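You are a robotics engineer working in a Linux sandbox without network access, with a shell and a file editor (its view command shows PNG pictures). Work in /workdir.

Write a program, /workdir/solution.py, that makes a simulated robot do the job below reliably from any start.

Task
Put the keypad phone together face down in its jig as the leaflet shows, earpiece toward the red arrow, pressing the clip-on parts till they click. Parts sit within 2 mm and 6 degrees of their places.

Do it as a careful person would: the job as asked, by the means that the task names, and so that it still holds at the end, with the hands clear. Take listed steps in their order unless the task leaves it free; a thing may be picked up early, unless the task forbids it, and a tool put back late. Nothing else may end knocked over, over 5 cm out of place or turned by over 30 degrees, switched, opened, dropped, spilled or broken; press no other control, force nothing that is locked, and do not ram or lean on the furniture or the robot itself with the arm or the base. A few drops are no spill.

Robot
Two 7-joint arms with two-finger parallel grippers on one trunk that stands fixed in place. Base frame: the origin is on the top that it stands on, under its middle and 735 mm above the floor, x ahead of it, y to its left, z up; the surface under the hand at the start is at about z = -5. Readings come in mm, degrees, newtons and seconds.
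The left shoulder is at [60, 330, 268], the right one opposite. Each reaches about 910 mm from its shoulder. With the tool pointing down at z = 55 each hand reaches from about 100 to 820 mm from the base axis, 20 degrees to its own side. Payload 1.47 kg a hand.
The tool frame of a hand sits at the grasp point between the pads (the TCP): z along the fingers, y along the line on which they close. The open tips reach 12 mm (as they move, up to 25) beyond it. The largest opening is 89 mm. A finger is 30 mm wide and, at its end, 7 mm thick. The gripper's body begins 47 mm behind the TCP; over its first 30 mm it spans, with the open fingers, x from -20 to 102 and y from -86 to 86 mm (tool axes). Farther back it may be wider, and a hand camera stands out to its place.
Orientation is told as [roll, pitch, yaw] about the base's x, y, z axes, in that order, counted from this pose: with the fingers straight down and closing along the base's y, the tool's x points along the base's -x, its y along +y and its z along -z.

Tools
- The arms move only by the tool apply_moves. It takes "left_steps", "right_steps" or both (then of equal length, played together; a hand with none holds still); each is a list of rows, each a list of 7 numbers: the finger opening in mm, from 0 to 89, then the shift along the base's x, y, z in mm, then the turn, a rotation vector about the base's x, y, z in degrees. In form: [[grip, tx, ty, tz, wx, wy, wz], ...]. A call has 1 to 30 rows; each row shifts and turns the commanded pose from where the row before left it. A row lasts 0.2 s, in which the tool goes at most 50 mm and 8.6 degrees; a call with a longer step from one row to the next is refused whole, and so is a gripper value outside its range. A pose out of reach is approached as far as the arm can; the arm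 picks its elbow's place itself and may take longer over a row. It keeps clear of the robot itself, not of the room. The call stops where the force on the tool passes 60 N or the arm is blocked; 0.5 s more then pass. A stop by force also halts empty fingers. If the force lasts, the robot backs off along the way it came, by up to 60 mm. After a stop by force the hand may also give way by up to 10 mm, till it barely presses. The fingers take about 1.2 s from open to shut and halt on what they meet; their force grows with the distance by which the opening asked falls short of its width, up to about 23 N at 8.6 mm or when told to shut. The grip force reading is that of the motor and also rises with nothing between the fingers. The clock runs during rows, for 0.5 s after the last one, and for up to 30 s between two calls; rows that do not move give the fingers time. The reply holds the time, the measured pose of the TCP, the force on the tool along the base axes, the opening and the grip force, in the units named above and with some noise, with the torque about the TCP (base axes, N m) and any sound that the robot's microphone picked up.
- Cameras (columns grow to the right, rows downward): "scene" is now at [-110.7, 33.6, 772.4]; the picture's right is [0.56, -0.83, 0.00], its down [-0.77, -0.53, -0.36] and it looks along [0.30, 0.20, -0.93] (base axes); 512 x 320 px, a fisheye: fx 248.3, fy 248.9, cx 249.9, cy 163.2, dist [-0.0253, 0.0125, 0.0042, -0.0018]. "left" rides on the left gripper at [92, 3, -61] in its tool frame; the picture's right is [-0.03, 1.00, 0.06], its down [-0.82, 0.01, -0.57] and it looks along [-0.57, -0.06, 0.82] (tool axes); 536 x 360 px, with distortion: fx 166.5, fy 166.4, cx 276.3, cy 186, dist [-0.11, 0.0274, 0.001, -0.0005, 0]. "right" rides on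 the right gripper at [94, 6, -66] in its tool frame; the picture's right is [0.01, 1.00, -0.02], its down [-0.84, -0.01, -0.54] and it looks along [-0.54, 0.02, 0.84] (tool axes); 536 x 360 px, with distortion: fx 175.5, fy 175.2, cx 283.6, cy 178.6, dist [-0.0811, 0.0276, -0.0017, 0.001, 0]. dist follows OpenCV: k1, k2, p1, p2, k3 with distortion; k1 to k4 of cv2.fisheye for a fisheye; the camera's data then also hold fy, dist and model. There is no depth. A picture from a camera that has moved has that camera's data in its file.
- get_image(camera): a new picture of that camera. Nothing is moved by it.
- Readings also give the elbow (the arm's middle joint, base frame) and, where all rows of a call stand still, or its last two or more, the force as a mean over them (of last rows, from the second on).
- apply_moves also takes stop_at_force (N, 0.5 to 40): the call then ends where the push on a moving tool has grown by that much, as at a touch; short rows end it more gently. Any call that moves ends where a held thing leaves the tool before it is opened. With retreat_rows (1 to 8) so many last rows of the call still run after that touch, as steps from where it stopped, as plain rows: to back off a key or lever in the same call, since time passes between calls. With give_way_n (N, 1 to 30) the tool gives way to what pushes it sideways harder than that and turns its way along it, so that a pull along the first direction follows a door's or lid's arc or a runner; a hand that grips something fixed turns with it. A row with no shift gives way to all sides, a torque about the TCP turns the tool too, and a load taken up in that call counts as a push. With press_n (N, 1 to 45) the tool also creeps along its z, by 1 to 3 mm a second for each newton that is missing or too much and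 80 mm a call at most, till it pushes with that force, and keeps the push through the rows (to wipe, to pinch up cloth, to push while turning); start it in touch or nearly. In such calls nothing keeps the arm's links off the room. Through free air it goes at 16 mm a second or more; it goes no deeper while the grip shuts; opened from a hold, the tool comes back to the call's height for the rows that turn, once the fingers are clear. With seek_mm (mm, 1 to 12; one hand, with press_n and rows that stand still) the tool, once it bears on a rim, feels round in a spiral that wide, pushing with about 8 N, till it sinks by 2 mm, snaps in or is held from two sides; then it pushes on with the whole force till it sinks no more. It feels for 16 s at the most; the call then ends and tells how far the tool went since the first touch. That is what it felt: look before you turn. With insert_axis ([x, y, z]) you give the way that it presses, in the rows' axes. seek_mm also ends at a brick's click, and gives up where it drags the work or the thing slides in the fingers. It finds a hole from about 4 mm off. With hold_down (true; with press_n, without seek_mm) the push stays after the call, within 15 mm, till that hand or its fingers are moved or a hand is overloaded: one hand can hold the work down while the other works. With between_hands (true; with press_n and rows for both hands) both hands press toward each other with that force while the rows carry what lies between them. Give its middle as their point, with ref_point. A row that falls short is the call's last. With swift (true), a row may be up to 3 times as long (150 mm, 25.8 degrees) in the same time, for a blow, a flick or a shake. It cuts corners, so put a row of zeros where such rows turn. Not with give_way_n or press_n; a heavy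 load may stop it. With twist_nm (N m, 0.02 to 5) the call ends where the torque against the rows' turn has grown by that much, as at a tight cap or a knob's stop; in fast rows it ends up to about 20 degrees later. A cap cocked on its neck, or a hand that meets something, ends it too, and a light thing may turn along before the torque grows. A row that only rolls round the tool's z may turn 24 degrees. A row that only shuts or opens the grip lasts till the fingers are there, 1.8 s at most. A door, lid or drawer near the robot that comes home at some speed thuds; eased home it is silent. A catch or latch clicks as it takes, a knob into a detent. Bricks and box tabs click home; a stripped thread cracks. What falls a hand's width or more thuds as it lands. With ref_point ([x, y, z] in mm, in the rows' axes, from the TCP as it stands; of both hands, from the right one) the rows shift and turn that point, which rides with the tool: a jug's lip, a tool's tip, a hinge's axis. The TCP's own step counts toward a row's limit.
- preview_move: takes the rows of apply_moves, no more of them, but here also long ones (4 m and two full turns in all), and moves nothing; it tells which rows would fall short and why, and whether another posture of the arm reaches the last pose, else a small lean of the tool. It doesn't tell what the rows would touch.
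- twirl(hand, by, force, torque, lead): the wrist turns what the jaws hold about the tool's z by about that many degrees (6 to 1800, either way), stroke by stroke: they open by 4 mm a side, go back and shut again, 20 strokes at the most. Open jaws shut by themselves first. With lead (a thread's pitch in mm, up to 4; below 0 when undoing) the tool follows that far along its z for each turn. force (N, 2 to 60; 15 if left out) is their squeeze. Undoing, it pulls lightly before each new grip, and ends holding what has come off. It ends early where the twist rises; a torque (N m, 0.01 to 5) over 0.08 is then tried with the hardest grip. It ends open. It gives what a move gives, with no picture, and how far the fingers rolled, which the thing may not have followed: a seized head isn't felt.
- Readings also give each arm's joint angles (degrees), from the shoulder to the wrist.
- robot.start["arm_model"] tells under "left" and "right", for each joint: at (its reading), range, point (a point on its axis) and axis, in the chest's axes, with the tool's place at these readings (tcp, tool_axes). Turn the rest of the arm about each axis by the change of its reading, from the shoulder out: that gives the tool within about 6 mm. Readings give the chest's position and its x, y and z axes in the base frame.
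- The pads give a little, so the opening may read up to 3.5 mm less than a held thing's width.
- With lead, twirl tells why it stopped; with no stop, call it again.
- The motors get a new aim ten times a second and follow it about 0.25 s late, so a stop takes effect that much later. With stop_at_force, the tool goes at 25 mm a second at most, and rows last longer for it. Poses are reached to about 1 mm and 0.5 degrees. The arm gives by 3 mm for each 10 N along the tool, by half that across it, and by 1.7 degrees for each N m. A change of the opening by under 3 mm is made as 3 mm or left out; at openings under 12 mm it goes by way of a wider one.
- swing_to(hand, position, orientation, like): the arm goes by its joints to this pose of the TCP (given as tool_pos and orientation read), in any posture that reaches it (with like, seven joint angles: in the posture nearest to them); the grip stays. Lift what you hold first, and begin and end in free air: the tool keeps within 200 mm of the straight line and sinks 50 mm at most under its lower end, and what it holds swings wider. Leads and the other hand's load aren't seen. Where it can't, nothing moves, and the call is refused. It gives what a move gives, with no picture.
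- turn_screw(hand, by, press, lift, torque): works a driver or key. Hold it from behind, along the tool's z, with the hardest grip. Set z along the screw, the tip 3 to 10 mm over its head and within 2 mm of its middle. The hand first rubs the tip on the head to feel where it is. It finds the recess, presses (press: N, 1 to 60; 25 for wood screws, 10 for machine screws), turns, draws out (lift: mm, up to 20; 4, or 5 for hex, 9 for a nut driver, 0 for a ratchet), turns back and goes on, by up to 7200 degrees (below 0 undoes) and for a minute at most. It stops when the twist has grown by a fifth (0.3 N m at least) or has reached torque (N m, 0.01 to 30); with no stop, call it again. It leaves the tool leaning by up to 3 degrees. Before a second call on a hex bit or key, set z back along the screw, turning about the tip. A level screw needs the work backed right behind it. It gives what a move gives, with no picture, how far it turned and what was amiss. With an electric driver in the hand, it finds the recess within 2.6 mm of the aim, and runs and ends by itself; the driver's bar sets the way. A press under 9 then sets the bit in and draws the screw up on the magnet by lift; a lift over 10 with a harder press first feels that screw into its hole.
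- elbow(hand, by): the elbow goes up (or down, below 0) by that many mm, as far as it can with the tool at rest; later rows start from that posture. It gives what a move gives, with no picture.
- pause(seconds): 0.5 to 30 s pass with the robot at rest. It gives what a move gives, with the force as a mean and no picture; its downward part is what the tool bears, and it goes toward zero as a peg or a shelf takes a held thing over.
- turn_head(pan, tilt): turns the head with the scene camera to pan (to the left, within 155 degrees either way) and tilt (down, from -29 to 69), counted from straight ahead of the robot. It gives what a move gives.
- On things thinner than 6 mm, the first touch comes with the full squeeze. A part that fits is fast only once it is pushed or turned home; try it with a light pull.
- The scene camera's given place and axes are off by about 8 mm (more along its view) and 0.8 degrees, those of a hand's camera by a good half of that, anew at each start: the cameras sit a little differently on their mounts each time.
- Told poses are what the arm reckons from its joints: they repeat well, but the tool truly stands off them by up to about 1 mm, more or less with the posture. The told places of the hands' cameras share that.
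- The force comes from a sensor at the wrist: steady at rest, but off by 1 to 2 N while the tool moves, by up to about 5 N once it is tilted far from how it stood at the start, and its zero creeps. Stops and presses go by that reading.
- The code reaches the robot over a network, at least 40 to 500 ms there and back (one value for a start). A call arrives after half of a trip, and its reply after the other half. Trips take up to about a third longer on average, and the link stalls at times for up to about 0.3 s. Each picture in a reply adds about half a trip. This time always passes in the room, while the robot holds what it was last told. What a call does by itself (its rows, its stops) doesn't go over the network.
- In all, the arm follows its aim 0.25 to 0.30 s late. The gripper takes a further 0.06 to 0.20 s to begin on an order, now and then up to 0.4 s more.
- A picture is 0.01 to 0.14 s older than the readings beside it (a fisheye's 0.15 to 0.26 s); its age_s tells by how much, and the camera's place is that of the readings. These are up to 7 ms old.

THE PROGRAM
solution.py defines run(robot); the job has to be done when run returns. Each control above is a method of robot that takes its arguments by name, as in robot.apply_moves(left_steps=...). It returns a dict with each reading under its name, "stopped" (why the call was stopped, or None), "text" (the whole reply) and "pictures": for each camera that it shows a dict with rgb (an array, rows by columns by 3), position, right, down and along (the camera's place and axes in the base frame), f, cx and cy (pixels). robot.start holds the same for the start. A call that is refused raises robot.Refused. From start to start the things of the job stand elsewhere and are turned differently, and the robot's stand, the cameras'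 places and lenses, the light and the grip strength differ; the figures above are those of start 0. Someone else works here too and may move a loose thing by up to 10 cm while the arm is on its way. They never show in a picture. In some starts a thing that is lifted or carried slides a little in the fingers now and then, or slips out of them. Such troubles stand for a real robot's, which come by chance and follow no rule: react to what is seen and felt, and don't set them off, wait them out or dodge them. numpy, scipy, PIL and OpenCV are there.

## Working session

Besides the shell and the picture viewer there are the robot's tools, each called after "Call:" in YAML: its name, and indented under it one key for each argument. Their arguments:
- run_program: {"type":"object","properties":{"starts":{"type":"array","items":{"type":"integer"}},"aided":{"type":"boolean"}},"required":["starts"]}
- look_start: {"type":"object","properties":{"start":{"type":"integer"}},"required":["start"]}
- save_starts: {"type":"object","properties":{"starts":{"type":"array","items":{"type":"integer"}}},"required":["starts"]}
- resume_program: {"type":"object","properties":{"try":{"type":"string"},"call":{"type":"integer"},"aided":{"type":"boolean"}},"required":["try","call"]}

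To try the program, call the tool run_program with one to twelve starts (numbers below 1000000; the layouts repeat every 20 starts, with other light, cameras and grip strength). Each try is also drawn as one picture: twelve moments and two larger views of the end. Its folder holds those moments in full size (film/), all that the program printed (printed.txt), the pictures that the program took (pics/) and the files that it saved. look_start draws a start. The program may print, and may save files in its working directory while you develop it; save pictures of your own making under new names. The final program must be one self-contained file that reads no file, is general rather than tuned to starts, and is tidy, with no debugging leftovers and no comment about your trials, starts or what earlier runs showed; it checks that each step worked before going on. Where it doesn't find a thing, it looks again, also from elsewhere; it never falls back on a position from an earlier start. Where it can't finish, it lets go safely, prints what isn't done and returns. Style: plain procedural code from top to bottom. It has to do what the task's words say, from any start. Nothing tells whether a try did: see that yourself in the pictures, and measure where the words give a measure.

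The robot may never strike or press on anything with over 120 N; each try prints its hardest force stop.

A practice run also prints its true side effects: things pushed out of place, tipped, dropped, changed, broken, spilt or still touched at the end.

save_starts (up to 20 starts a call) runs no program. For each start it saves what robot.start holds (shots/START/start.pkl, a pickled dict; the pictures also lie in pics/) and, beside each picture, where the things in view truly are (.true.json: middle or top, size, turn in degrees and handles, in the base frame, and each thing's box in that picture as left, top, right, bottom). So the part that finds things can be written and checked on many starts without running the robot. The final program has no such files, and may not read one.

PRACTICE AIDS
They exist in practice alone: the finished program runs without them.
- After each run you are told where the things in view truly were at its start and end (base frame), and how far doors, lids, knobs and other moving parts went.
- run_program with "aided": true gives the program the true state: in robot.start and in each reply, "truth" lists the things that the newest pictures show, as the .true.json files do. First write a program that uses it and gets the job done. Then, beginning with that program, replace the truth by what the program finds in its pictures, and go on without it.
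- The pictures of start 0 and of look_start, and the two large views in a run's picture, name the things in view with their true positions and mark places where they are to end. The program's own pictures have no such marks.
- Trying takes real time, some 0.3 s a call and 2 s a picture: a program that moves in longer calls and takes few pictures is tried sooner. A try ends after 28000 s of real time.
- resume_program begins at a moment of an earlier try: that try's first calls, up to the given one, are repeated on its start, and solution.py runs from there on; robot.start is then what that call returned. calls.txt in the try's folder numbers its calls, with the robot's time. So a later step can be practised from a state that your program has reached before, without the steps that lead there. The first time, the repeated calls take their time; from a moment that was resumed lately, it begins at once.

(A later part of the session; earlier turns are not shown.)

```bash
cd /workdir && cat src/h_find.py
```

```text
# ---------------------------------------------------------------- finding the parts

def assembly(cell, without=None):
    """The jig and the parts that sit in it, as (name, pose) pairs."""
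    return [(name, cell["places"]["jig"] @ frame) for name, frame in others(cell["seated"], without)]


def upright_turns(name):
    repeats = STEPS[name]["repeats"]
    return turns_about_z(repeats / np.ceil(repeats * np.linalg.norm(SIZES[name]) / 680), repeats)


def tumbled_turns(name):
    """The turns of a small part that lies on its back or on a side."""
    tips = [(180, 0, 0), (90, 0, 0), (0, 90, 0)] if SIZES[name].max() < 35 else []
    return [turn for tip in tips for turn in turns_about_z(18, 360, pose(turn=tip))]


def best_of(found):
    return max(found, key=lambda pair: pair[0])


def best_fit(views, name, guesses, leeway, around):
    """The best (agreement, pose) that the guessed poses lead to."""
    stages = (3, 2, 2, 1, 1, 1) if SIZES[name].max() > 50 else (2, 1, 1, 1, 1)
    frames = [right_way_round(views, name, fit(views, name, guess, leeway, around, stages), around)
              for guess in guesses]
    return best_of((agreement(views, name, frame, around), frame) for frame in frames)


def aim_of(cell, view):
    """The middle of what a view shows of the bench."""
    eye, along = view["pose"][:3, 3], view["pose"][:3, 2]
    return eye + along * 0.7 * (cell["floor"] + PEDESTAL - eye[2]) / along[2]


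def scan(cell, views, name):
    """The best (agreement, pose) of a part that stands on a pedestal anywhere in the views."""
    floors, found = [cell["floor"] + PEDESTAL], []
    rough = [(*pair, view) for view in views
             for pair in search([view], name, aim_of(cell, view), 150, floors, upright_turns(name), 2)]
    for _, frame, view in sorted(rough, key=lambda entry: -entry[0])[:5]:
        guesses = search([view], name, frame[:3, 3], SIZES[name][0] / 2, floors, upright_turns(name), 2)
        found.append(best_fit([view], name, [guess for _, guess in guesses], (4, 4, 2, 1, 1, 8), assembly(cell)))
        if found[-1][0] > PLAIN:
            break
    return best_of(found)


def survey(cell, views, names):
    """Note where the parts lie; look again from the other side for those that aren't clear."""
    found = {name: scan(cell, views, name) for name in names}
    unclear = [name for name in names if found[name][0] < SURE]
    if unclear:
        views = [view for hand in hands_in_turn(cell) for view in sweep(cell, hand, False)]
    for name in unclear:
        found[name] = best_of([found[name], *(hunt(cell, [view], name, aim_of(cell, view), 150) for view in views)])
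    for name, (score, frame) in found.items():
        cell["places"].pop(name, None)
        if score > LIKELY:
            cell["places"][name] = frame
            cell["pedestals"].setdefault(name, pedestal_under(cell, name))
    say("survey", *[f"{n[:7]} {s:.2f}" + (f" {off(n, F)}" if F is not None and truth(n) and (np.abs(off(n, F)[:3]).max() > 4) else "") + "," for n, (s, F) in found.items()])  #D


def pedestal_under(cell, name):
    """Points on the top of the pedestal that a part stands on; the long ones run along the board."""
    size, frame = SIZES[name], cell["places"][name]
    frame = level_pose(frame[:3, 3], yaw_of(cell["bench"] if size[1] > 100 else frame))
    half = np.maximum(0.6 * size, size - 14) / 2 - 1
    spots = list(product(*(np.linspace(-reach, reach, int(reach) + 1) for reach in half[:2]), [0]))
    return at_height(placed(frame, spots)[:, :2], cell["floor"] + PEDESTAL + STEPS[name]["hollow"])


def hands_in_turn(cell):
    return sorted(SIDES, key=lambda hand: hand != cell["working"])


def strain(cell, hand, frame):
    """How ill a pose suits a hand: from 100 on, it is out of reach, or too close to the leaflet or the robot."""
    reach, twist = reach_of(hand, frame[:3, 3]), abs(twist_of(hand, frame))
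    rim = placed(frame, [(-115, 0, 0), (0, 90, 0), (0, -90, 0), (90, 0, 0)])
    ahead = placed(np.linalg.inv(cell["bench"]), rim[:3])[:, 1].max()
    cramped = min(np.linalg.norm(rim[:, :2] - post, axis=1).min() for post in [(0, 0), *SHOULDERS.values()])
    barred = any(hand == other and np.linalg.norm((frame - spot) * (30, 30, 30, 1)) < 30
                 for other, spot in cell["barred"])
    return (100 * (barred or not NEAREST < reach < FARTHEST) + 100 * (ahead > 195) + 100 * (cramped < 85)
            + 3 * max(twist - 140, 0) + reach / 50 + twist / 100 + max(140 - cramped, 0) / 5)


def close_views(cell, hand, over, length):
    """A steep view and then a slanting one of what lies under a pose of the hand."""
    over = level_pose((*over[:2, 3], max(cell["floor"] + 58, over[2, 3] + 22)), yaw_of(over))
    beyond = 70 - length / 4
    spots = [over @ pose(shift) for shift in [(beyond, 0, 0), (25, 45, 0), (25, -45, 0), (0, 50, 0), (0, -50, 0)]]
    cell["grip"][hand], views = 89, []
    for spot in (min(spots, key=lambda spot: strain(cell, hand, spot) // 100), over):
        hop(cell, hand, spot)
        views.append(take_view(cell, hand))
    return views


def level_leeway(mm):
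    return mm, mm, 0.001, 0.001, 0.001, mm


def track_jig(cell, views, leeway, nearby, needed=0.5):
    """Follow small shifts of the jig and of the large parts in it. Tells whether the views show it there."""
    around = [pair for pair in assembly(cell) if pair[0] not in HOSTS] + nearby
    riders = [pair for pair in assembly(cell, "jig") if pair[0] in HOSTS]
    jig = fit(views, "jig", cell["places"]["jig"], level_leeway(leeway), around, (3, 2, 1, 1, 1)[2 * (leeway < 1):],
              riders)
    last, cell["places"]["jig"] = cell["places"]["jig"], jig
    DBG["jig"] = f"jig {agreement(views, 'jig', jig, assembly(cell, 'jig') + nearby):.2f} {between(last, jig)[[0, 1, 5]].round(1)}"  #D
    if agreement(views, "jig", jig, assembly(cell, "jig") + nearby) < needed:
        cell["places"]["jig"], cell["checked"] = last, None
        return False
    for name, _ in riders[-1:]:
        frame = fit(views, name, jig @ cell["seated"][name], level_leeway(min(leeway, 0.05)),
                    assembly(cell, name) + nearby, (1, 1))
        cell["seated"][name] = np.linalg.solve(jig, frame)
    return True


def check_jig(cell, hand, yaw):
    """Measure the jig with this hand's camera, and look for it if it isn't in its place any more."""
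    use(cell, hand)
    for _ in range(3):
        views = close_views(cell, hand, cell["places"]["jig"] @ level_pose((0, 0, 50), yaw), SIZES["jig"][1])
        if track_jig(cell, views, 3, [], SURE):
            say("check", hand, DBG["jig"])  #D
            cell["checked"] = hand
            return
        say("check failed", hand, DBG["jig"])  #D
        found = find_jig(cell, hand)
        cell["places"]["jig"] = level_pose((*found[:2, 3], cell["floor"]), yaw_of(found))
    raise Trouble("the jig can't be measured")


def rests(cell, name, frame):
    """Whether a part can lie like this: neither sunk into other things nor floating over them."""
    heights = height_map(cell, name, 2)
    solid = cv2.erode(heights, np.ones((9, 9)))
    solid[solid < cell["floor"] + 1] -= 8
    points = np.concatenate([EDGES[name], SURFACES[name] * (1, 1, 0)])
    return (clearance(solid, frame, points) > -3 - 2 * STEPS[name]["hollow"]
            and clearance(height_map(cell, name, 2, PEDESTAL, True), frame, points) < 3)


def judged(cell, views, name, guesses, leeway):
    """The best (agreement, pose) that a search's results lead to; a pose in which nothing can lie counts less."""
    score, frame = best_fit(views, name, [guess for _, guess in guesses], leeway, assembly(cell))
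    return score * (1 if rests(cell, name, frame) else 0.7), frame


def hunt(cell, views, name, spot, radius):
    """The best (agreement, pose) of a part that lies anyhow about a spot."""
    heights, found = height_map(cell, name, 2), []
    leans = [pose(turn=np.multiply(axis, size)) for axis in [(1, 0, 0), (0, 1, 0)] for size in (-24, -11, 11, 24)]
    rough = [(*pair, ground) for turns, count in [(upright_turns(name), 3), (tumbled_turns(name), 2)]
             for ground in ("board", "case")
             for pair in search(views[:1], name, spot, radius, cell["floor"] + np.r_[12, 2, 22], turns, count, ground)]
    for _, frame, ground in sorted(rough, key=lambda entry: -entry[0]):
        under = heights[map_cells(placed(frame, SURFACES[name]))]
        floors = np.arange(under.min() - 8, max(under.max(), cell["floor"] + PEDESTAL) + 3, 2)
        guesses = search(views, name, middle_of(name, frame), 12, floors, [frame, *(frame @ leans)], 2, ground, 0.25)
        found.append(judged(cell, views, name, guesses, (4, 4, 4, 9, 9, 9)))
        say("     ", ground, round(_, 2), round(found[-1][0], 2), off(name, found[-1][1]), round(found[-1][1][2, 2], 1)) if DBG.get("verbose") else 0  #D
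        if found[-1][0] > PLAIN:
            break
    return best_of(found)


def measure(cell, views, name, last):
    """The best (agreement, pose) of a part, where it was last or lying anyhow about there."""
    spot, floor = middle_of(name, last), placed(last, EDGES[name])[:, 2].min()
    near = judged(cell, views, name, search(views, name, spot, 10, [floor], turns_about_z(3, 12, last), 1),
                  (4, 4, 4, 3, 3, 8))
    if near[0] > SURE and lies_flat(name, near[1]):
        return near
    say("  near", round(near[0], 2), off(name, near[1]))  #D
    return best_of([near, hunt(cell, views, name, spot, 60)])


def lies_flat(name, frame):
    return frame[2, 2] > 0 and tilt_of(frame) < 0.6 + 70 / SIZES[name].max()


def locate(cell, name):
    """Find from close by exactly how a part lies, with the hand that suits it best."""
    for _ in range(4):
        if name not in cell["places"]:
            survey(cell, [view for hand in hands_in_turn(cell) for view in sweep(cell, hand, True)], [name])
        if name not in cell["places"]:
            break
        hand, jaws, last = choose_grasp(cell, name)
        if cell["checked"] != hand:
            check_jig(cell, hand, jaws)
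        spot, views, frame = middle_of(name, last), [], last
        first, *rest = [level_pose(spot + (0, 0, 20), yaw_of(last) + jaws + turn) for turn in (0, 90, -90, 180)]
        second = min(rest, key=lambda over: strain(cell, hand, over) // 30)
        for over in sorted([first, second], key=lambda over: strain(cell, hand, over) // 100):
            views = close_views(cell, hand, over, SIZES[name].max()) + views
            DBG["jig"] = ""  #D
            if np.all(np.abs(placed(np.linalg.inv(cell["places"]["jig"]), spot)) < (50, 85, 60)):
                track_jig(cell, views, 3, [(name, frame)])
            score, frame = measure(cell, views, name, frame)
            say("locate", name, hand, round(score, 2), off(name, frame), "foot", round(frame[2, 3] - cell["floor"], 2), "" if frame[2, 2] > 0.9 else round(frame[2, 2], 1), DBG["jig"]); DBG["views"][-1]["scene"] = assembly(cell) + [(name, frame)]; DBG["views"][-1]["last"] = last  #D
            near = np.linalg.norm((middle_of(name, frame) - spot)[:2]) < 20
            if score > SURE or (score > LIKELY and not near):
                break
        cell["places"][name] = laid_flat(cell, views, name, frame) if lies_flat(name, frame) else frame
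        if cell["checked"] != hand:
            cell["places"][name] = frame if score > LIKELY else last
        elif score < LIKELY:
            del cell["places"][name]
        elif near:
            if abs(frame[2, 3] - cell["floor"] - PEDESTAL) < 1.5 and lies_flat(name, frame):
                cell["pedestals"][name] = pedestal_under(cell, name)
            return
    raise Missing(f"the {name} is nowhere to be seen")


def laid_flat(cell, views, name, frame):
    """The pose of a part that lies flat, on a known surface if it is near enough to one."""
    foot = frame[2, 3] - cell["floor"]
    known = min(0, PEDESTAL, PLATE, STEPS[name]["seat"][2, 3], key=lambda level: abs(level - foot))
    guess = level_pose((*frame[:2, 3], cell["floor"] + (known if abs(known - foot) < 0.9 else foot)), yaw_of(frame))
    return fit(views, name, guess, level_leeway(2), assembly(cell), (1, 1, 1))
```

```bash
cd /workdir && cat src/i_job.py src/z_run.py dev/debug.py
```

```text
# ---------------------------------------------------------------- keeping clear of things

MAP_CORNER, MAP_SIZE = np.array([0, -700]), np.array([900, 1400])


def map_cells(points):
    return tuple(np.clip(np.round(points[:, :2] - MAP_CORNER), 0, MAP_SIZE - 1).astype(int).T)


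def height_map(cell, without, margin, lowest=0, pedestals=False):
    """For each square millimetre, the top of what is known to stand within the margin of it."""
    loose = [pair for pair in others(cell["places"], without) if pair[0] not in cell["seated"]]
    points = np.concatenate([placed(frame, SURFACES[name]) for name, frame in assembly(cell) + loose]
                            + pedestals * list(cell["pedestals"].values()))
    heights = np.full(MAP_SIZE, cell["floor"] + lowest, np.float32)
    np.maximum.at(heights, map_cells(points), points[:, 2])
    return cv2.dilate(heights, np.ones((2 * margin + 1,) * 2))


def box_points(low, high):
    return np.stack(np.meshgrid(*np.linspace(low, high, 7).T), -1).reshape(-1, 3)


def hand_points(opening):
    """Points all over the fingers, the gripper's body, its camera and the wrist."""
    boxes = gripper_boxes(opening) + [((-110, -25, 45), (-20, 25, 80)), ((-45, -45, 95), (45, 45, 280))]
    return np.concatenate([box_points(*box) for box in boxes])


def clearance(heights, tool, points):
    """How far the hand can sink before one of the points that ride with it touches something."""
    points = placed(tool, points)
    return (points[:, 2] - heights[map_cells(points)]).min()


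def loaded_points(cell, hand):
    name, held = cell["load"]
    return np.concatenate([hand_points(opening_of(cell, hand)), placed(held, SURFACES[name] * (1, 1, 0)),
                           placed(held, SURFACES[name])])


# ---------------------------------------------------------------- taking, carrying and setting down

SPARE = 5


def width_across(name, jaws):
    return SIZES[name][0 if jaws % 180 else 1]


def grasp_on(name, jaws):
    """The hand's pose in the frame of the part that it is to put in."""
    step = STEPS[name]
    return level_pose((*step["shift"], step["tips"] + tip_reach(width_across(name, jaws))), jaws)


def like_poses(name, frame):
    return [frame @ level_pose((0, 0, 0), turn) for turn in range(0, 360, STEPS[name]["repeats"])]


def choose_grasp(cell, name, hands=SIDES):
    """The hand, the jaws' yaw and the one of the part's like poses that suit both its place and its seat."""
    seat = seat_of(cell, name)
    options = [(hand, jaws, frame) for hand in hands for jaws in STEPS[name]["jaws"]
               for frame in like_poses(name, cell["places"][name])]

    def cost(hand, jaws, frame):
        tools = [level_pose(place[:3, 3], yaw_of(place)) @ grasp_on(name, jaws) for place in (frame, seat)]
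        return (sum(strain(cell, hand, tool) for tool in tools) + 8 * (hand != cell["working"])
                + abs(wrapped(2 * (yaw_of(frame) - yaw_of(seat)))) / 9
                + abs(wrapped(yaw_of(tools[0]) - yaw_of(cell["aim"][hand]))) / 60)

    return min(options, key=lambda option: cost(*option))


def lower(cell, hand, goal, speed=12):
    """Lower the hand to the goal with care; after a touch it backs off a little. Tells how far short it is."""
    if move(cell, hand, goal, speed, touch=4):
        move(cell, hand, raised(cell["aim"][hand], 1), 10)
    return hand_pose(cell, hand)[2, 3] - goal[2, 3]


def settle(cell, hand, goal):
    """The arm comes to rest up to a millimetre off its aim, anew each time: bob till it is at the goal."""
    for _ in range(6):
        if np.all(np.abs(between(goal, hand_pose(cell, hand))[:3]) < (0.8, 0.6, 0.3)):
            return
        move(cell, hand, raised(goal, 3), 15)
        lower(cell, hand, goal, 8)


def grip(cell, hand, name, goal, width, short):
    """Close the fingers on a part at the goal, or so many millimetres short of it. Tells whether they got there."""
    squeeze, frame = STEPS[name]["squeeze"], cell["places"][name]
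    cell["grip"][hand] = width + SPARE
    hop(cell, hand, goal @ pose((0, 0, SIZES[name][2] + 10)))
    left = lower(cell, hand, goal)
    if left > short:
        say("  blocked", round(left, 1))  #D
        cell["bumps"].append(goal)
        return False
    if left < 1:
        settle(cell, hand, goal)
    set_grip(cell, hand, width - squeeze if squeeze else 0)
    move(cell, hand, cell["aim"][hand], rest=1)
    say("grip", hand, opening_of(cell, hand), between(goal, hand_pose(cell, hand))[:3].round(1), np.linalg.norm(force_on(cell, hand)).round())  #D
    held = np.linalg.solve(hand_pose(cell, hand), frame)
    held[:3, :3] = goal[:3, :3].T @ frame[:3, :3]
    cell["load"] = name, pose((0, -middle_of(name, held)[1], 0)) @ held
    if abs(opening_of(cell, hand) - width) > 2.5 + squeeze:
        release(cell, hand)
        raise Trouble(f"the fingers didn't close on the {name}")
    return True


def pick(cell, name):
    """Take a part the way it is to be put in. Tells whether it lay so that this could be done."""
    hand, jaws, frame = choose_grasp(cell, name, [cell["working"]])
    cell["places"][name] = frame
    goal, width = frame @ grasp_on(name, jaws), width_across(name, jaws)
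    lift = max(0, 0.3 - clearance(height_map(cell, name, 2), goal, hand_points(width + SPARE - 3)))
    side = EDGES[name][EDGES[name][:, 0] > SIZES[name][0] / 2 - 0.5, 2].max()
    depth = side - STEPS[name]["tips"] - lift
    if (not lies_flat(name, frame) or strain(cell, hand, goal) >= 100 or depth < min(2.4, 0.7 * side)
            or not grip(cell, hand, name, raised(goal, lift), width, max(depth - 2, 0.8))):
        return False
    if abs(opening_of(cell, hand) - width) > abs(opening_of(cell, hand) - width_across(name, jaws + 90)) + 0.1:
        release(cell, hand)
        cell["places"][name] = frame @ level_pose((0, 0, 0), 90)
        raise Trouble(f"the {name} lies crosswise")
    return True


def lift_load(cell, hand, goal):
    """Raise the load with care, and let go of it if it doesn't come freely."""
    if move(cell, hand, goal, 20, touch=6):
        release(cell, hand)
        raise Trouble("the part is caught")


def carry(cell, hand, goal):
    """Bring the loaded hand over the goal, just above what stands on the way, so that nothing can fall far."""
    heights, points = height_map(cell, cell["load"][0], 9, PEDESTAL, True), loaded_points(cell, hand)
    start = cell["aim"][hand]
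    path = [start, *path_to(cell, hand, start, at_level(goal, start[2, 3]), 70)]
    lifts = [4 - clearance(heights, tool, points) for tool in path]
    path = [raised(tool, max(lift - 3 * max(abs(row - index) - 1, 0) for row, lift in enumerate(lifts)))
            for index, tool in enumerate(path)]
    lift_load(cell, hand, path[0])
    follow(cell, hand, path + path[-1:])


def release(cell, hand, slack=6):
    """Let go of the load, note where it is, and draw the fingers back."""
    name, held = cell["load"]
    cell["places"][name], cell["load"] = hand_pose(cell, hand) @ held, None
    set_grip(cell, hand, opening_of(cell, hand) + slack)
    move(cell, hand, raised(cell["aim"][hand], SIZES[name][2] + 8), 25)


def pitch_to_right(held):
    """The hand's turn about its jaws' axis that sets the held part upright, from -45 to 315 degrees."""
    return (np.degrees(np.arctan2(-held[0, 2], held[2, 2])) + 45) % 360 - 45


def misgiving(cell, tool):
    """What speaks against a pose of the hand that is like others at which the fingers met something."""
    return sum(40 * (bump[:3, 1] @ tool[:3, 1]) ** 2 * np.exp(-np.linalg.norm(bump[:3, 3] - tool[:3, 3]) / 25)
               for bump in cell["bumps"])


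def rough_grasps(cell, name, frame):
    """Ways to take a part however it lies, the best first: (cost, hand, the hand's pose, width, depth of the grip)."""
    heights, options = height_map(cell, name, 2), []
    crowded = [height_map(cell, name, margin, pedestals=True) for margin in (2, 8)]
    for turn in range(0, 360, min(STEPS[name]["repeats"], 90)):
        axis = (frame @ level_pose((0, 0, 0), turn))[:3, 0]
        width = np.ptp(placed(frame, EDGES[name]) @ axis)
        if width > 70 or abs(axis[2]) > 0.65:
            continue
        over = (level_pose(middle_of(name, frame), np.degrees(np.arctan2(-axis[0], axis[1])))
                @ pose(turn=(np.degrees(np.arcsin(axis[2])), 0, 0)))
        pitch = pitch_to_right(np.linalg.solve(over, frame))
        over = over @ pose(turn=(0, -10 * (pitch > 135), 0))
        body, fingers = placed(np.linalg.solve(over, frame), EDGES[name]), hand_points(width + SPARE - 3)
        body = body[abs(body[:, 1]) > width / 2 - 1]
        for shift in np.linspace(-1, 1, 9) * (body[:, 0].max() + 7) * (0.3 if STEPS[name]["squeeze"] else 1):
            sides = body[abs(body[:, 0] - shift) < 14, 2]
            depth = max(np.ptp(sides), 3) + 1
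            tool = over @ pose((shift, 0, sides.max() - depth + tip_reach(width)))
            lift = max(0, 0.4 - clearance(heights, tool, fingers))
            tool, depth = tool @ pose((0, 0, lift)), depth - lift
            cost = (8 * max(3 - depth, 0) + 100 * (depth < min(2, 0.7 * np.ptp(sides))) + 15 * abs(axis[2])
                    + abs(shift + 10 * (pitch > 45)) / 4 + 30 * (pitch > 225) + misgiving(cell, tool)
                    + sum(12 * (clearance(crowd, tool, fingers) < -2.5) for crowd in crowded))
            options += [(cost + strain(cell, hand, tool) + 15 * (hand != cell["working"]), hand, tool, width, depth)
                        for hand in SIDES]
    return sorted((option for option in options if option[0] < 100), key=lambda option: option[0])


def set_down(cell, hand):
    """Lay the load on a free spot of the board, as nearly upright as the hand can turn it."""
    name, held = cell["load"]
    points, heights = loaded_points(cell, hand), height_map(cell, name, 22, pedestals=True)
    lean = pose(turn=(0, np.clip(pitch_to_right(held), -15, 65) if pitch_to_right(held) < 225 else 0, 0))
    turn = level_pose((0, 0, 0), yaw_of(cell["bench"]) + 90 + 90 * SIDES[hand]) @ lean
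    foot = np.r_[middle_of(name, turn @ held)[:2], placed(turn, points)[:, 2].min()]
    spots = [np.r_[placed(cell["bench"], (x, y, 0))[:2], cell["floor"]] for x in range(-280, 281, 20) for y in (100, -125)]

    def cost(tool):
        tried = sum(np.linalg.norm(tool[:2, 3] - spot) < 50 for spot in cell["spots"])
        return (10 * -clearance(heights, tool, points) + strain(cell, hand, tool) + 10 * tried
                + 100 * (reach_of(hand, tool[:3, 3]) < 6 * tilt_of(tool)) + np.linalg.norm(between(cell["aim"][hand], tool)[:3]) / 20)

    goal = min((pose(spot - foot) @ turn for spot in spots), key=cost)
    say("set down", name, np.linalg.solve(cell["bench"], goal)[:2, 3], "pitch", round(pitch_to_right(held)), "cost", round(cost(goal)))  #D
    cell["spots"].append(goal[:2, 3])
    carry(cell, hand, level_pose(goal[:3, 3], yaw_of(goal)))
    carry(cell, hand, goal)
    lower(cell, hand, raised(goal, -4), 8)
    release(cell, hand)


def push(cell, name):
    """Push a part with the shut fingers to where they have more room to take it."""
    frame, heights, options = cell["places"][name], height_map(cell, name, 2, pedestals=True), []
    solid, fingers = cv2.erode(heights, np.ones((7, 7))), hand_points(0)
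    for way in turns_about_z(45, 360, level_pose(middle_of(name, frame), yaw_of(frame))):
        body = placed(np.linalg.solve(way, frame), EDGES[name])
        tool = way @ pose((0, body[:, 1].min() - 10, body[:, 2].min() + tip_reach(0)))
        for length in (8, 20, 45):
            shifts = [pose(step * way[:3, 1]) for step in np.linspace(0, length, 5)]
            lift = max(0, *(0.5 - clearance(heights, shift @ tool, fingers) for shift in shifts))
            depth = body[body[:, 1] < body[:, 1].min() + 2, 2].max() - body[:, 2].min() - lift
            room = [min(0, clearance(solid, shift @ frame, EDGES[name])) for shift in shifts]
            grasps = [grasp[0] for grasp in rough_grasps(cell, name, shifts[-1] @ frame)]
            cost = min(grasps, default=100) + 40 * max(2 - depth, 0) + 30 * (room[0] - min(room))
            cost += length / 4 + misgiving(cell, tool)
            options += [(cost + strain(cell, hand, start) + 15 * (hand != cell["working"]), hand, start,
                         pose((length + 2.5) * way[:3, 1]))
                        for hand in SIDES for start in (tool @ level_pose((0, 0, lift), yaw) for yaw in (0, 180))]
    _, hand, start, shift = min(options, key=lambda option: option[0])
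    say("push", name, hand, shift[:2, 3], "cost", round(_))  #D
    use(cell, hand)
    cell["grip"][hand] = 0
    cell["bumps"].append(start)
    hop(cell, hand, raised(start, 20))
    lower(cell, hand, start)
    move(cell, hand, shift @ cell["aim"][hand], 10, touch=4)
    cell["places"][name] = pose((hand_pose(cell, hand) - start)[:3, 3] * (1, 1, 0)) @ frame
    move(cell, hand, pose(2 * -shift[:3, 3] / np.linalg.norm(shift[:3, 3])) @ cell["aim"][hand], 10)
    move(cell, hand, raised(cell["aim"][hand], 20), 25)


def lay_out(cell, name):
    """Take a part that lies askew, overturned or hemmed in, and lay it down where it is free."""
    for _ in range(4):
        grasps = rough_grasps(cell, name, cell["places"][name])
        if not grasps:
            break
        _, hand, tool, width, depth = grasps[0]
        say("lay out", name, hand, "cost", round(_), "width", round(width), "depth", round(depth, 1), "tilt", round(tilt_of(tool)))  #D
        use(cell, hand)
        if grip(cell, hand, name, tool, width, max(depth - 1.5, 0.8)):
            return set_down(cell, hand)
    push(cell, name)


# ---------------------------------------------------------------- putting a part in

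HARDEST_PRESS = 48


def seat_of(cell, name):
    host = STEPS[name]["host"]
    host_seat = STEPS[host]["seat"] if host in STEPS else np.eye(4)
    return cell["places"]["jig"] @ cell["seated"].get(host, host_seat) @ np.linalg.solve(host_seat, STEPS[name]["seat"])


def sight(cell, hand):
    """Measure in one picture the seat and how the load sits in the hand."""
    (name, held), tool = cell["load"], hand_pose(cell, hand)
    tag(name + " sight")  #D
    views = [take_view(cell, hand)]
    if not track_jig(cell, views, 0.1, [(name, tool @ held)]):
        raise Trouble("the jig has been moved")
    firm = fit(views, name, tool @ held, (0.1, 0.1, 0.05, 0.2, 0.2, 0.05), assembly(cell), (1, 1, 1))
    slid = fit(views, name, firm, (3, 3, 3, 3, 3, 0.1), assembly(cell), (3, 2, 2, 1, 1, 1))
    scores = [agreement(views, name, frame, assembly(cell)) for frame in (firm, slid)]
    _, frame = best_of([(0.45, tool @ held), (scores[0], firm), (scores[1] - 0.12, slid)])
    say("  sight", DBG["jig"], "held", between(tool @ held, firm).round(1), np.array(scores), f"SLID {between(tool @ held, slid).round(1)}" if frame is slid else "", off(name, frame) if truth(name) else ""); DBG["views"][-1]["scene"] = assembly(cell) + [(name, frame)]  #D
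    cell["load"] = name, np.linalg.solve(tool, frame)


def insert(cell, hand):
    """Dab the load on its seat till it sinks in, each time where the opening most likely is."""
    name, held = cell["load"]
    step, goal = STEPS[name], seat_of(cell, name) @ np.linalg.inv(held)
    if np.linalg.norm(between(cell["aim"][hand], goal)) < 7:
        lift_load(cell, hand, at_level(cell["aim"][hand], goal[2, 3] + step["depth"] + 3))
    else:
        for lead in sorted({step["lead"], 0}, reverse=True):
            carry(cell, hand, pose(lead * cell["places"]["jig"][:3, 1]) @ goal)
        lower(cell, hand, raised(goal, step["depth"] + 3))
    sight(cell, hand)
    goal = seat_of(cell, name) @ np.linalg.inv(cell["load"][1])
    # Clips, or fingers that land on the shell's rim, stop a part short: then only the aim tells that it is right.
    stop = max(1.5 * step["clips"], -clearance(height_map(cell, name, 1), goal, hand_points(opening_of(cell, hand) + 2)))
    offsets = np.stack(np.meshgrid(*[np.linspace(-3, 3, 61)] * 2), -1)
    chances = (1 + ((offsets / (0.7, 0.5)) ** 2).sum(2)) ** -1.5
    for _ in range(8):
        best = offsets.reshape(-1, 2)[cv2.GaussianBlur(chances, (0, 0), 3.5).argmax()]
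        aim = raised(goal @ pose((*best, 0)), step["depth"] + 3)
        follow(cell, hand, [raised(cell["aim"][hand], 2), at_level(aim, max(aim[2, 3], cell["aim"][hand][2, 3] + 1))])
        move(cell, hand, at_level(aim, goal[2, 3] - 2), 3, touch=2.5)
        reached = between(goal, hand_pose(cell, hand))
        say("  dab", best, reached[:3].round(1), round(stop, 1))  #D
        if reached[2] < 0.45 * step["depth"] or (reached[2] < stop + 0.8 and np.abs(reached[:2]).max() < 0.4):
            return
        inside = 1 / (1 + np.exp((np.abs(offsets - reached[:2]) - 0.4) / 0.08))
        chances *= 1 - 0.9 * inside.prod(2) * (reached[2] > stop + 0.8)


def press(cell, hand):
    """Press down harder and harder, giving way to the sides, till there is a click."""
    for _ in range(30):
        force = force_on(cell, hand)
        if cell["clicks"] or force[2] > HARDEST_PRESS:
            break
        move(cell, hand, pose((*0.15 * force[:2], -1.5)) @ cell["aim"][hand], 4)
    say("    press", _, force_on(cell, hand))  #D


def pat_home(cell, hand, name):
    """Feel the height of a part in its seat, and press it if it clips on. Tells whether it is home."""
    step = STEPS[name]
    spot = *np.divide(step["shift"], 4), step["pat"] + tip_reach(0)
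    spots = [seat_of(cell, name) @ level_pose(spot, yaw) for yaw in (0, 180)]
    goal = min(spots, key=lambda spot: strain(cell, hand, spot) + abs(between(cell["aim"][hand], spot)[5]) / 60)
    cell["grip"][hand] = 0
    hop(cell, hand, raised(goal, 10))
    move(cell, hand, raised(goal, -3), 5, touch=4)
    if step["clips"] and not cell["clicks"]:
        say("  pat", between(goal, hand_pose(cell, hand))[:3].round(1))  #D
        press(cell, hand)
        move(cell, hand, raised(goal, 5), 15)
        move(cell, hand, raised(goal, -3), 5, touch=4)
    excess = between(goal, hand_pose(cell, hand))[2]
    say("  pat", between(goal, hand_pose(cell, hand))[:3].round(1))  #D
    move(cell, hand, raised(goal, 10), 15)
    return excess < 0.9 or (step["clips"] and cell["clicks"] > 0)


def sits(cell, name):
    """Whether the part was seen lying in its seat."""
    misses = [np.abs(between(seat_of(cell, name), frame)) for frame in like_poses(name, cell["places"][name])]
    say("  sits?", min((between(seat_of(cell, name), frame) for frame in like_poses(name, cell["places"][name])), key=lambda m: abs(m[5]))) if misses[0][:2].max() < 15 else 0  #D
    return any(np.all(miss < (1.5, 1.5, 3.5, 9, 9, 5 if STEPS[name]["repeats"] > 30 else 16)) for miss in misses)


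def recover(cell):
    """After a trouble, free the working hand."""
    hand, cell["checked"] = cell["working"], None
    if cell["load"] and opening_of(cell, hand) > cell["grip"][hand] + 0.5:
        set_down(cell, hand)
    elif cell["load"]:
        release(cell, hand)


def mount_part(cell, name):
    """Work on a part till it sits in its seat."""
    cell["clicks"] = 0
    for _ in range(12):
        try:
            snapshot(cell, name); tag(name); say("==", name) if _ == 0 else 0  #D
            if cell["load"]:
                recover(cell)
            locate(cell, name)
            hand = cell["working"]
            if sits(cell, name) and pat_home(cell, hand, name):
                frame = min(like_poses(name, cell["places"][name]), key=lambda frame: abs(between(seat_of(cell, name), frame)[5]))
                cell["seated"][name] = at_level(np.linalg.solve(cell["places"]["jig"], frame), STEPS[name]["seat"][2, 3])
                return
            if pick(cell, name):
                insert(cell, hand)
                release(cell, hand, STEPS[name]["slack"])
            else:
                lay_out(cell, name)
        except Trouble as trouble:
            print(f"{name}: {trouble}")
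    raise Trouble(f"the {name} isn't in its seat")


def prepare(cell):
    for hand in SIDES:
        park(cell, hand)
    views = []
    for hand in ("right", "left"):
        tag("cal")  #D
        calibrate(cell, hand)
        cell.setdefault("bench", cell["places"]["jig"])
        tag("out")  #D
        views += sweep(cell, hand, True)
    survey(cell, views, STEPS)


def run(robot):
    cell = {"robot": robot, "reading": robot.start, "grip": dict.fromkeys(SIDES, 89), "working": None, "clicks": 0,
            "mount": {}, "blur": dict.fromkeys(SIDES, 0.9), "floor": TABLE_Z + 8, "floors": {}, "places": {},
            "seated": {"jig": np.eye(4)}, "load": None, "checked": None, "spots": [], "barred": [], "bumps": [], "pedestals": {}}
    cell["aim"] = {hand: hand_pose(cell, hand) for hand in SIDES}
    if resume(cell): return assemble(cell)  #D
    prepare(cell)
    assemble(cell)


def assemble(cell):
    for name in STEPS:
        if name in cell["seated"]: continue  #D
        mount_part(cell, name)


import pickle, time, traceback, os
np.set_printoptions(precision=2, suppress=True, linewidth=200)
DBG = {"views": [], "tag": "", "truth": {}, "log": [], "n": 0, "states": []}
TN = {'jig': 'phone jig', 'circuit board': 'green circuit board', 'battery': 'small battery', 'back cover': 'orange back cover'}
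def say(*a): print(f"[{DBG['n']} v{len(DBG['views'])-1}]", *a, flush=True)
def tag(t): DBG["tag"] = t
def keep(view):
    v = dict(view, tag=DBG["tag"], truth=dict(DBG["truth"]), call=DBG["n"]); v["rgb"] = cv2.imencode(".png", v["rgb"])[1]; v["clear"] = np.packbits(v["clear"])
    DBG["views"].append(v)
def truth(name):
    t = DBG["truth"].get(TN.get(name, name))
    return t and (t["centre"], t["yaw"], t["tilt"], t["foot_top_z"])
def off(name, frame):
    t = truth(name)
    if not t: return np.r_[middle_of(name, frame), yaw_of(frame), tilt_of(frame)].round(1)
    return np.r_[middle_of(name, frame) - t[0], wrapped(yaw_of(frame) - t[1]), tilt_of(frame), t[2]].round(1)
def snapshot(cell, label):
    DBG["states"].append((DBG["n"], label, pickle.dumps({k: v for k, v in cell.items() if k not in ("robot", "reading")})))
class Spy:
    def __init__(s, robot): s.r = robot; s.start = robot.start; s.Refused = robot.Refused; s.note("start", {}, robot.start)
    def note(s, name, kw, r):
        for t in r.get("truth") or []: DBG["truth"][t["name"]] = t
        DBG["log"].append((DBG["n"], name, kw, {k: v for k, v in r.items() if k not in ("pictures", "truth", "arm_model")}))
        for l in r["text"].split("\n"):
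            if "heard" in l or "click" in l or "thud" in l: say("SOUND", l[:150])
        return r
    def __getattr__(s, name):
        def call(**kw):
            DBG["n"] += 1
            return s.note(name, kw, getattr(s.r, name)(**kw))
        return call
_run = run
def run(robot):
    t = time.time()
    try: _run(Spy(robot))
    except Exception: print("\n".join(l for l in traceback.format_exc().split("\n") if not set(l) <= set(" ~^"))[-700:])
    pickle.dump(DBG, open("dbg.pkl", "wb"))
    print(" " * 3000 + f"real {time.time()-t:.0f} cpu {time.process_time():.0f} views {len(DBG['views'])}")
RESUME = None
def resume(cell):
    if RESUME: cell.update(pickle.loads(RESUME[1])); DBG["n"] = RESUME[0]
    return bool(RESUME)
```

```bash
cd /workdir; cat dev/sum.py dev/res.py dev/ed.py dev/lg.py dev/sv.py dev/lib.py p.sh; ls runs | tail -20
```

```text
# sum.py RUN [width] [from-part]: one line per part
import sys,re,glob
W=int(sys.argv[2]) if len(sys.argv)>2 else 260
for d in sorted(glob.glob('/workdir/runs/'+sys.argv[1])):
    out=[d.split('/')[-1]+' ']
    for l in open(d+'/printed.txt'):
        l=re.sub(r' +',' ',l.strip()); m=re.match(r'\[(\d+) v(-?\d+)\] ?(.*)',l); b=m.group(3) if m else l
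        b=re.sub(r'(?<![\d])0\.','.',b.replace('[ ','[').replace(' ]',']')); A=re.findall(r'\[([^\]]*)\]',b)
        if b.startswith('=='): out.append(f'{m.group(1)} v{m.group(2)} {b[3:9]}: ')
        elif b.startswith('locate'): q=re.search(r'(left|right) (\S+)',b); out[-1]+=q.group(1)[0].upper()+q.group(2)+' '
        elif b.startswith('grip'): out[-1]+='g '
        elif b.startswith('sight'): out[-1]+='s('+b.split()[2]+' '+A[2].split()[0]+(' SLID '+A[3] if 'SLID' in b else '')+') '
        elif b.startswith('dab'): out[-1]+='d'+A[1].split()[2]+' '
        elif b.startswith('pat'): out[-1]+='p'+A[0].split()[2]+' '
        elif b.startswith('press'): out[-1]+='F'+A[0].split()[2]+' '
        elif b.startswith('SOUND'): out[-1]+=b.split('heard: ')[-1].upper()+' '
        elif b.startswith('check'): out[-1]+='CHECKFAIL ' if 'failed' in b else 'c '
        elif b.startswith('survey'): out[-1]+='survey('+','.join(p.strip() for p in b[7:].split(',') if p.strip() and ('[' in p or float(re.search(r' (-?\d?\.\d+)',p).group(1))<.8 or b.count(',')<3))+') '
        elif b.startswith(('sits','near','per view','find_jig','calibrated')): pass
        elif 'left the tool' in b: out[-1]+='SLIP '
        elif b.startswith('lay out'): out[-1]+='lay('+' '.join(re.findall(r'-?[\d.]+',b))+') '
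        elif b.startswith('set down'): out[-1]+='setdown('+b.split('pitch ')[1]+') '
        elif b.startswith(('File','try:','assemble','mount_part','raise','Traceback','if resume')): pass
        else: out[-1]+='<'+b[:90]+'> '
    if len(sys.argv)>3: out=out[:1]+[o for o in out[1:] if len(o)>int(sys.argv[3]) or o is out[-1]]
    for o in out: print(o if len(o)<=W else o[:W-70]+' ... '+o[-70:])
# res.py RUN label [extra.py] -> builds solution.py that resumes at the snapshot; prints the call number
import sys,pickle,glob,os
d=glob.glob('/workdir/runs/'+sys.argv[1])[-1]; S=[s for s in pickle.load(open(d+'/dbg.pkl','rb'))['states'] if s[1].startswith(sys.argv[2]) or str(s[0])==sys.argv[2]][0]
open('/tmp/res.py','w').write(f'RESUME = ({S[0]}, {S[2]!r})\n'+(open(sys.argv[3]).read() if len(sys.argv)>3 else ''))
os.system('/workdir/build.sh dev /tmp/res.py'); print(os.path.basename(d),'call',S[0])
def sub(f,*pairs):
    s=open('/workdir/src/'+f).read()
    for a,b in zip(pairs[::2],pairs[1::2]):
        assert a in s,(f,a); s=s.replace(a,b)
    open('/workdir/src/'+f,'w').write(s)
def func(f,name,new):
    import re
    s=open('/workdir/src/'+f).read(); a=s.index('def '+name+'('); m=re.search(r'\n\n\n',s[a:]); b=a+m.start() if m else len(s)-1
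    open('/workdir/src/'+f,'w').write(s[:a]+new.strip('\n')+s[b:] if new else s[:a]+s[b+3:])
# lg.py RUN first last : compact call log
import sys,pickle,glob,numpy as np
np.set_printoptions(precision=1,suppress=True,linewidth=200)
D=pickle.load(open(glob.glob('/workdir/runs/'+sys.argv[1])[-1]+'/dbg.pkl','rb')); last=None
for n,name,kw,r in D['log']:
    h='left' if 'left_steps' in kw else 'right'
    if int(sys.argv[2])<=n<=int(sys.argv[3]) and name=='apply_moves':
        R=np.array(kw[h+'_steps'])
        print(n,h[0],len(R),'g%.0f'%R[0,0],'cmd',R[:,1:4].sum(0),'got',np.subtract(r[h+'_tool_pos'],last[h+'_tool_pos']),'z',r[h+'_tool_pos'][2],'F',np.array(r[h+'_force']),'w',r[h+'_grip_width'],r[h+'_finger_force'],kw.get('stop_at_force',''),(r['stopped'] or '')[:int(sys.argv[4]) if len(sys.argv)>4 else 20])
    if 'left_tool_pos' in r: last=r
# sv.py RUN idx,idx,.. [cols] [margin] : raw + overlay of the scene's last thing
exec(open('/workdir/dev/lib.py').read())
D=load(sys.argv[1]); ims=[]; m=int(sys.argv[4]) if len(sys.argv)>4 else 25
for i in eval('['+sys.argv[2]+']'):
    v=D['views'][i]; S=v.get('scene') or D['views'][i+1]['scene']
    ims+=[overlay(v,*S[-1],S[:-1],N=int(os.environ.get("N",300)),lines=l,gain=float(os.environ.get("G",1.5)),margin=m,marks=False) for l in (0,1)]
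mont(ims,int(sys.argv[3]) if len(sys.argv)>3 else 4)
import sys,glob,pickle,time,json,os
os.environ.setdefault('OMP_NUM_THREADS','1'); os.environ.setdefault('OPENBLAS_NUM_THREADS','1')
sys.path.insert(0,'/workdir/dev')
for _f in sorted(glob.glob('/workdir/src/*.py')): exec(compile(open(_f).read(),_f,'exec'))
from mont import mont
import geo
cv2.setNumThreads(1)
np.set_printoptions(precision=2,suppress=True,linewidth=170)
TN={'jig':'phone jig','circuit board':'green circuit board','battery':'small battery','back cover':'orange back cover'}
def true_pose(T,n):
    t=T[TN.get(n,n)]; return level_pose([*t['centre'][:2],t['foot_top_z'][0]],t['yaw'])
def mkview(p,blur=0.7):
    v={k:p[k] for k in('rgb','f','fy','cx','cy','dist','model')}; P=np.eye(4); P[:3,:3]=geo.camR(p); P[:3,3]=p['position']
    v['pose']=P; v['blur']=blur; v['clear']=np.ones(p['rgb'].shape[:2],bool); return v
def overlay(view,name,frame,around=(),N=400,marks=True,gain=1.3,margin=12,lines=True):
    px=project(view,placed(frame,EDGES[name]))
    px=np.clip(px,0,[536,360]); lo=px.min(0)-margin; hi=px.max(0)+margin; k=N/(hi-lo).max(); lo=(lo+hi)/2-N/k/2
    im=cv2.warpAffine(view['rgb'],np.array([[k,0,-k*lo[0]],[0,k,-k*lo[1]]]),(N,N),flags=cv2.INTER_CUBIC)
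    cl=cv2.warpAffine(view['clear'].astype(np.uint8),np.array([[k,0,-k*lo[0]],[0,k,-k*lo[1]]]),(N,N))
    im=np.clip(im*gain,0,255).astype(np.uint8); im[cl==0]=im[cl==0]*0.8+np.array([0,0,50])
    if lines:
        lab=draw([*around,(name,frame)],lambda p:(project(view,p)-lo)*k,view['pose'][:3,3],np.array([N,N]))
        e=(lab!=np.roll(lab,1,0))|(lab!=np.roll(lab,1,1)); o=cv2.dilate((lab>=OWN).astype(np.uint8),np.ones((3,3)))>0
        im[e&o]=im[e&o]*0.4+np.array([0,150,150]); im[e&~o]=im[e&~o]*0.6+np.array([90,0,90])
    m=edge_marks(view,name,frame,around) if marks and lines else None
    if m:
        a=project(view,placed(frame,m['points']))
        for p,q,w in zip(a,m['pixels'],m['weights']):
            s=np.linalg.norm(w[1])
            if s>2: cv2.line(im,tuple(((p-lo)*k).astype(int)),tuple(((p-lo)*k+(q-p)*25).astype(int)),(255,0,0) if s>5 else (255,255,0),1)
    return np.ascontiguousarray(im[::-1,::-1])
exec(compile(open('/workdir/dev/debug.py').read(),'debug','exec'))
def load(run):
    D=pickle.load(open(glob.glob(f'/workdir/runs/{run}')[-1]+'/dbg.pkl','rb'))
    for v in D['views']:
        v['rgb']=cv2.imdecode(v['rgb'],1); v['clear']=np.unpackbits(v['clear']).reshape(v['rgb'].shape[:2])>0
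    return D
#!/bin/bash
cat /workdir/runs/$1/printed.txt | sed 's/  */ /g; s/\[ /[/g; s/ \]/]/g; s/, /,/g; s/\([ \[-]\)0\./\1./g' | cut -c1-${2:-220}
013_start27
013_start29
013_start36
013_start38
014_start24
014_start25
015_start24
016_start24
017_start24
018_start24
019_start24
020_start24
021_start40
021_start41
021_start42
022_start42
023_start40
024_start40
024_start41
024_start42
```

```bash
cd /workdir && python3 dev/sum.py '024*' 260; python3 dev/lg.py 024_start42 582 598
```

```text
024_start40 survey() 
64 v21 front : c L.85 g s(.95 .88) d2.8 d3.4 d.1 L.99 p. 
103 v28 red ca: L.87 g s(.93 .79) d.1 L.88 p-.3 
136 v33 green : L.89 g s(.91 .4) d.1 L.87 p-.3 
167 v38 round : c R.89 g s(.90 .75) d.2 R.97 p-.1 
205 v45 keypad: c L.96 g s(.96 .93) d2.8 d2.9 L.88 p-.2 
245 v52 displa: c R.84 g s(.93 .8) d.7 R.91 p.1 
285 v59 earpie: R.9 lay(14 16 6.9 2) g setdown(-5 cost 16) R.91 lay(13 16 5.6 0) g setdown(-6 cost 15) R.91 lay(12 16 5.7 0) g setdown(-5 cost 20) R.91 g s(.80 .84) d.8 R.9 p.5 
380 v70 circui: R.79 g s(.92 .75) d3.3 d.8 R.78 p.2 
411 v75 ringer: R.98 g SLIP c R.98 <blocked 4.5> lay(8 14 4.9 0) g setdown(0 cost 23) R.98 g s(.92 .85) d1.7 R.87 p1.7 SNAP F11.6 p.6 
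494 v86 camera: R.95 g s(.90 .91) d2.6 d3. d2.9 d3. d2.8 d2.9 d2.9 d2.8 R.94 p2.2 SNAP F8.2 p.9 
541 v91 rear f: R.79 g s(.85 .93) d2.2 R.95 p2.3 SNAP F18. p1.1 
581 v96 batter: R.93 g s(.89 .76) d6.3 d6.1 d3.7 d6.5 d3.5 d3.7 d6.5 d6.5 R.75 p2.8 g s(.89 .76) d3.2 d7.1 d3.3 d3.2 d6.4 d3.2 d6.2 d6.5 R.78 p2.9 g s(.89 .75) d3.2 d5.9 d3.1 d6.9 d3.1 d6.6  ... .Trouble: the battery isn't in its seat> <real 3057 cpu 83 views 133> 
024_start41 survey(circuit .79) 
64 v21 front : c L.73 g s(.94 .9) d3.3 d.5 L.98 p.1 
99 v28 red ca: L.9 g s(.86 .75) d1.1 d.3 L.88 p-.1 
132 v33 green : L.87 g s(.77 .37) d.7 L.82 p-.2 
163 v38 round : c R.92 g s(.91 .65) d.4 R.97 p-.1 
199 v45 keypad: R.97 g s(.96 .93) d3. d3. R.92 p. 
236 v50 displa: R.89 g s(.89 .85) d.4 R.81 p.2 
273 v55 earpie: c L.92 g s(.83 .87) d.2 L.92 p.3 
313 v62 circui: L.79 g s(.88 .77) d.2 L.79 p.1 
342 v67 ringer: L.97 g s(.96 .66) d1.2 L.89 p1.5 SNAP F20.8 p.5 
380 v72 camera: L.97 g s(.90 .88) d1.6 L.91 p1.8 SNAP F4.4 p.5 
414 v77 rear f: c R.77 g s(.84 .9) d5.1 d2.1 R.96 p2.3 SNAP F35.8 p1.1 
472 v84 batter: R.97 g s(.89 .73) d2.6 d2.7 d2.7 d2.9 d2.7 d6.7 d2.7 d6.4 R.81 g s(.89 .73) d7.1 d3.6 d3.4 d6.9 d6.6 d6.8 d3.5 d6.6 R.79 p2.8 g s(.89 .75) d6.3 d6.8 d6.9 d2.8 d2.8 d6.4 d6.3  ... .Trouble: the battery isn't in its seat> <real 2398 cpu 88 views 123> 
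024_start42 survey(round m .77) 
63 v21 front : c L.81 g s(.90 .91) d.1 L.98 p.4 
104 v28 red ca: L.94 g s(.88 .84) d.3 L.93 p-.1 
145 v33 green : c R.94 g s(.83 .35 SLID 1. -.5 -1.2 .7 -5.5 .) d2.3 d1.1 d2.6 d2.1 d2.5 d1.2 d2.3 d2.3 R.86 lay(9 12 5.0 1) g setdown(-12 cost 18) R.96 g s(.82 .68) d-. R.88 p-.1 
245 v45 round : R.86 lay(23 19 6.5 4) g setdown(2 cost 23) R.91 g s(.89 .73) d.3 R.97 p. 
300 v52 keypad: R.95 g s(.95 .93) d3. d2.8 d3. d3. d2.9 d2.9 R.91 p.1 
343 v57 displa: R.85 g s(.88 .75) d.5 R.81 p.1 
374 v62 earpie: R.92 g s(.78 .67) d.9 R.82 p.2 
407 v67 circui: R.79 g s(.85 .73) d3.8 d3.8 d.9 R.7 R.7 p.7 
448 v74 ringer: c L.98 g s(.95 .74) d1.9 L.89 p1.8 SNAP F36.5 p.6 
500 v81 camera: L.94 g s(.90 .89) d1.6 L.88 p2. SNAP F10.9 p.7 
546 v86 rear f: L.94 g s(.84 .87) d4.6 d2.1 L.86 p2.1 SNAP F11.9 p1. 
582 v91 batter: <battery: the left hand fell short of its aim> <battery: the left hand fell short of its aim> <battery: the left hand fell short of its aim> <battery: the left hand fell shor ... >.Trouble: the battery isn't in its seat> <real 1311 cpu 98 views 93> 
582 l 3 g0 cmd [-0.1  0.   9. ] got [-0.3 -0.1  9.2] z 62.3 F [-0.2  0.   0. ] w 0.0 17.8  
583 l 1 g89 cmd [0.  0.  7.2] got [-0.3  0.3  6.8] z 69.1 F [-0.1 -0.2  0.4] w 80.9 0.1  
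584 l 8 g89 cmd [ 105.6 -200.     0. ] got [ 105.7 -199.4   -0.4] z 68.7 F [ 0.1 -0.2  0. ] w 88.7 0.0  
585 l 3 g89 cmd [  0.    0.  -11.2] got [  0.3  -0.1 -10.6] z 58.1 F [-0.3 -0.2  0.2] w 88.7 0.1  
587 l 4 g89 cmd [ 12.6 -54.    0. ] got [  7.2 -30.6  -0.2] z 57.9 F [ 0.1 -0.1  0.2] w 88.7 0.1  
588 l 5 g89 cmd [  0.    0.  112.1] got [-0.4  0.2 16.3] z 74.2 F [-0.6 -0.2  0.4] w 88.7 0.1  
589 l 5 g89 cmd [ 0.   0.  95.8] got [ 0.1 -0.2  0.5] z 74.7 F [-0.2 -0.3  0.3] w 88.7 0.0  
590 l 5 g89 cmd [ 0.   0.  95.3] got [-0.2 -0.2  0.2] z 74.9 F [-0.1 -0.3  0.5] w 88.7 0.1  
591 l 5 g89 cmd [ 0.   0.  95.1] got [0. 0. 0.] z 74.9 F [-0.3 -0.4  0.3] w 88.7 0.0  
592 l 5 g89 cmd [ 0.   0.  95.1] got [0. 0. 0.] z 74.9 F [-0.1 -0.4  0.4] w 88.7 0.0  
593 l 5 g89 cmd [ 0.   0.  95.1] got [0. 0. 0.] z 74.9 F [-0.2 -0.4  0.3] w 88.7 0.1  
594 l 5 g89 cmd [ 0.   0.  95.1] got [0. 0. 0.] z 74.9 F [-0.2 -0.3  0.4] w 88.7 0.2  
595 l 5 g89 cmd [ 0.   0.  95.1] got [0. 0. 0.] z 74.9 F [-0.1 -0.4  0.3] w 88.7 0.0  
596 l 5 g89 cmd [ 0.   0.  95.1] got [0. 0. 0.] z 74.9 F [-0.2 -0.4  0.4] w 88.7 0.1  
597 l 5 g89 cmd [ 0.   0.  95.1] got [0. 0. 0.] z 74.9 F [-0.1 -0.4  0.4] w 88.7 0.0  
598 l 5 g89 cmd [ 0.   0.  95.1] got [0. 0. 0.] z 74.9 F [-0.2 -0.3  0.3] w 88.7 0.1  
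```

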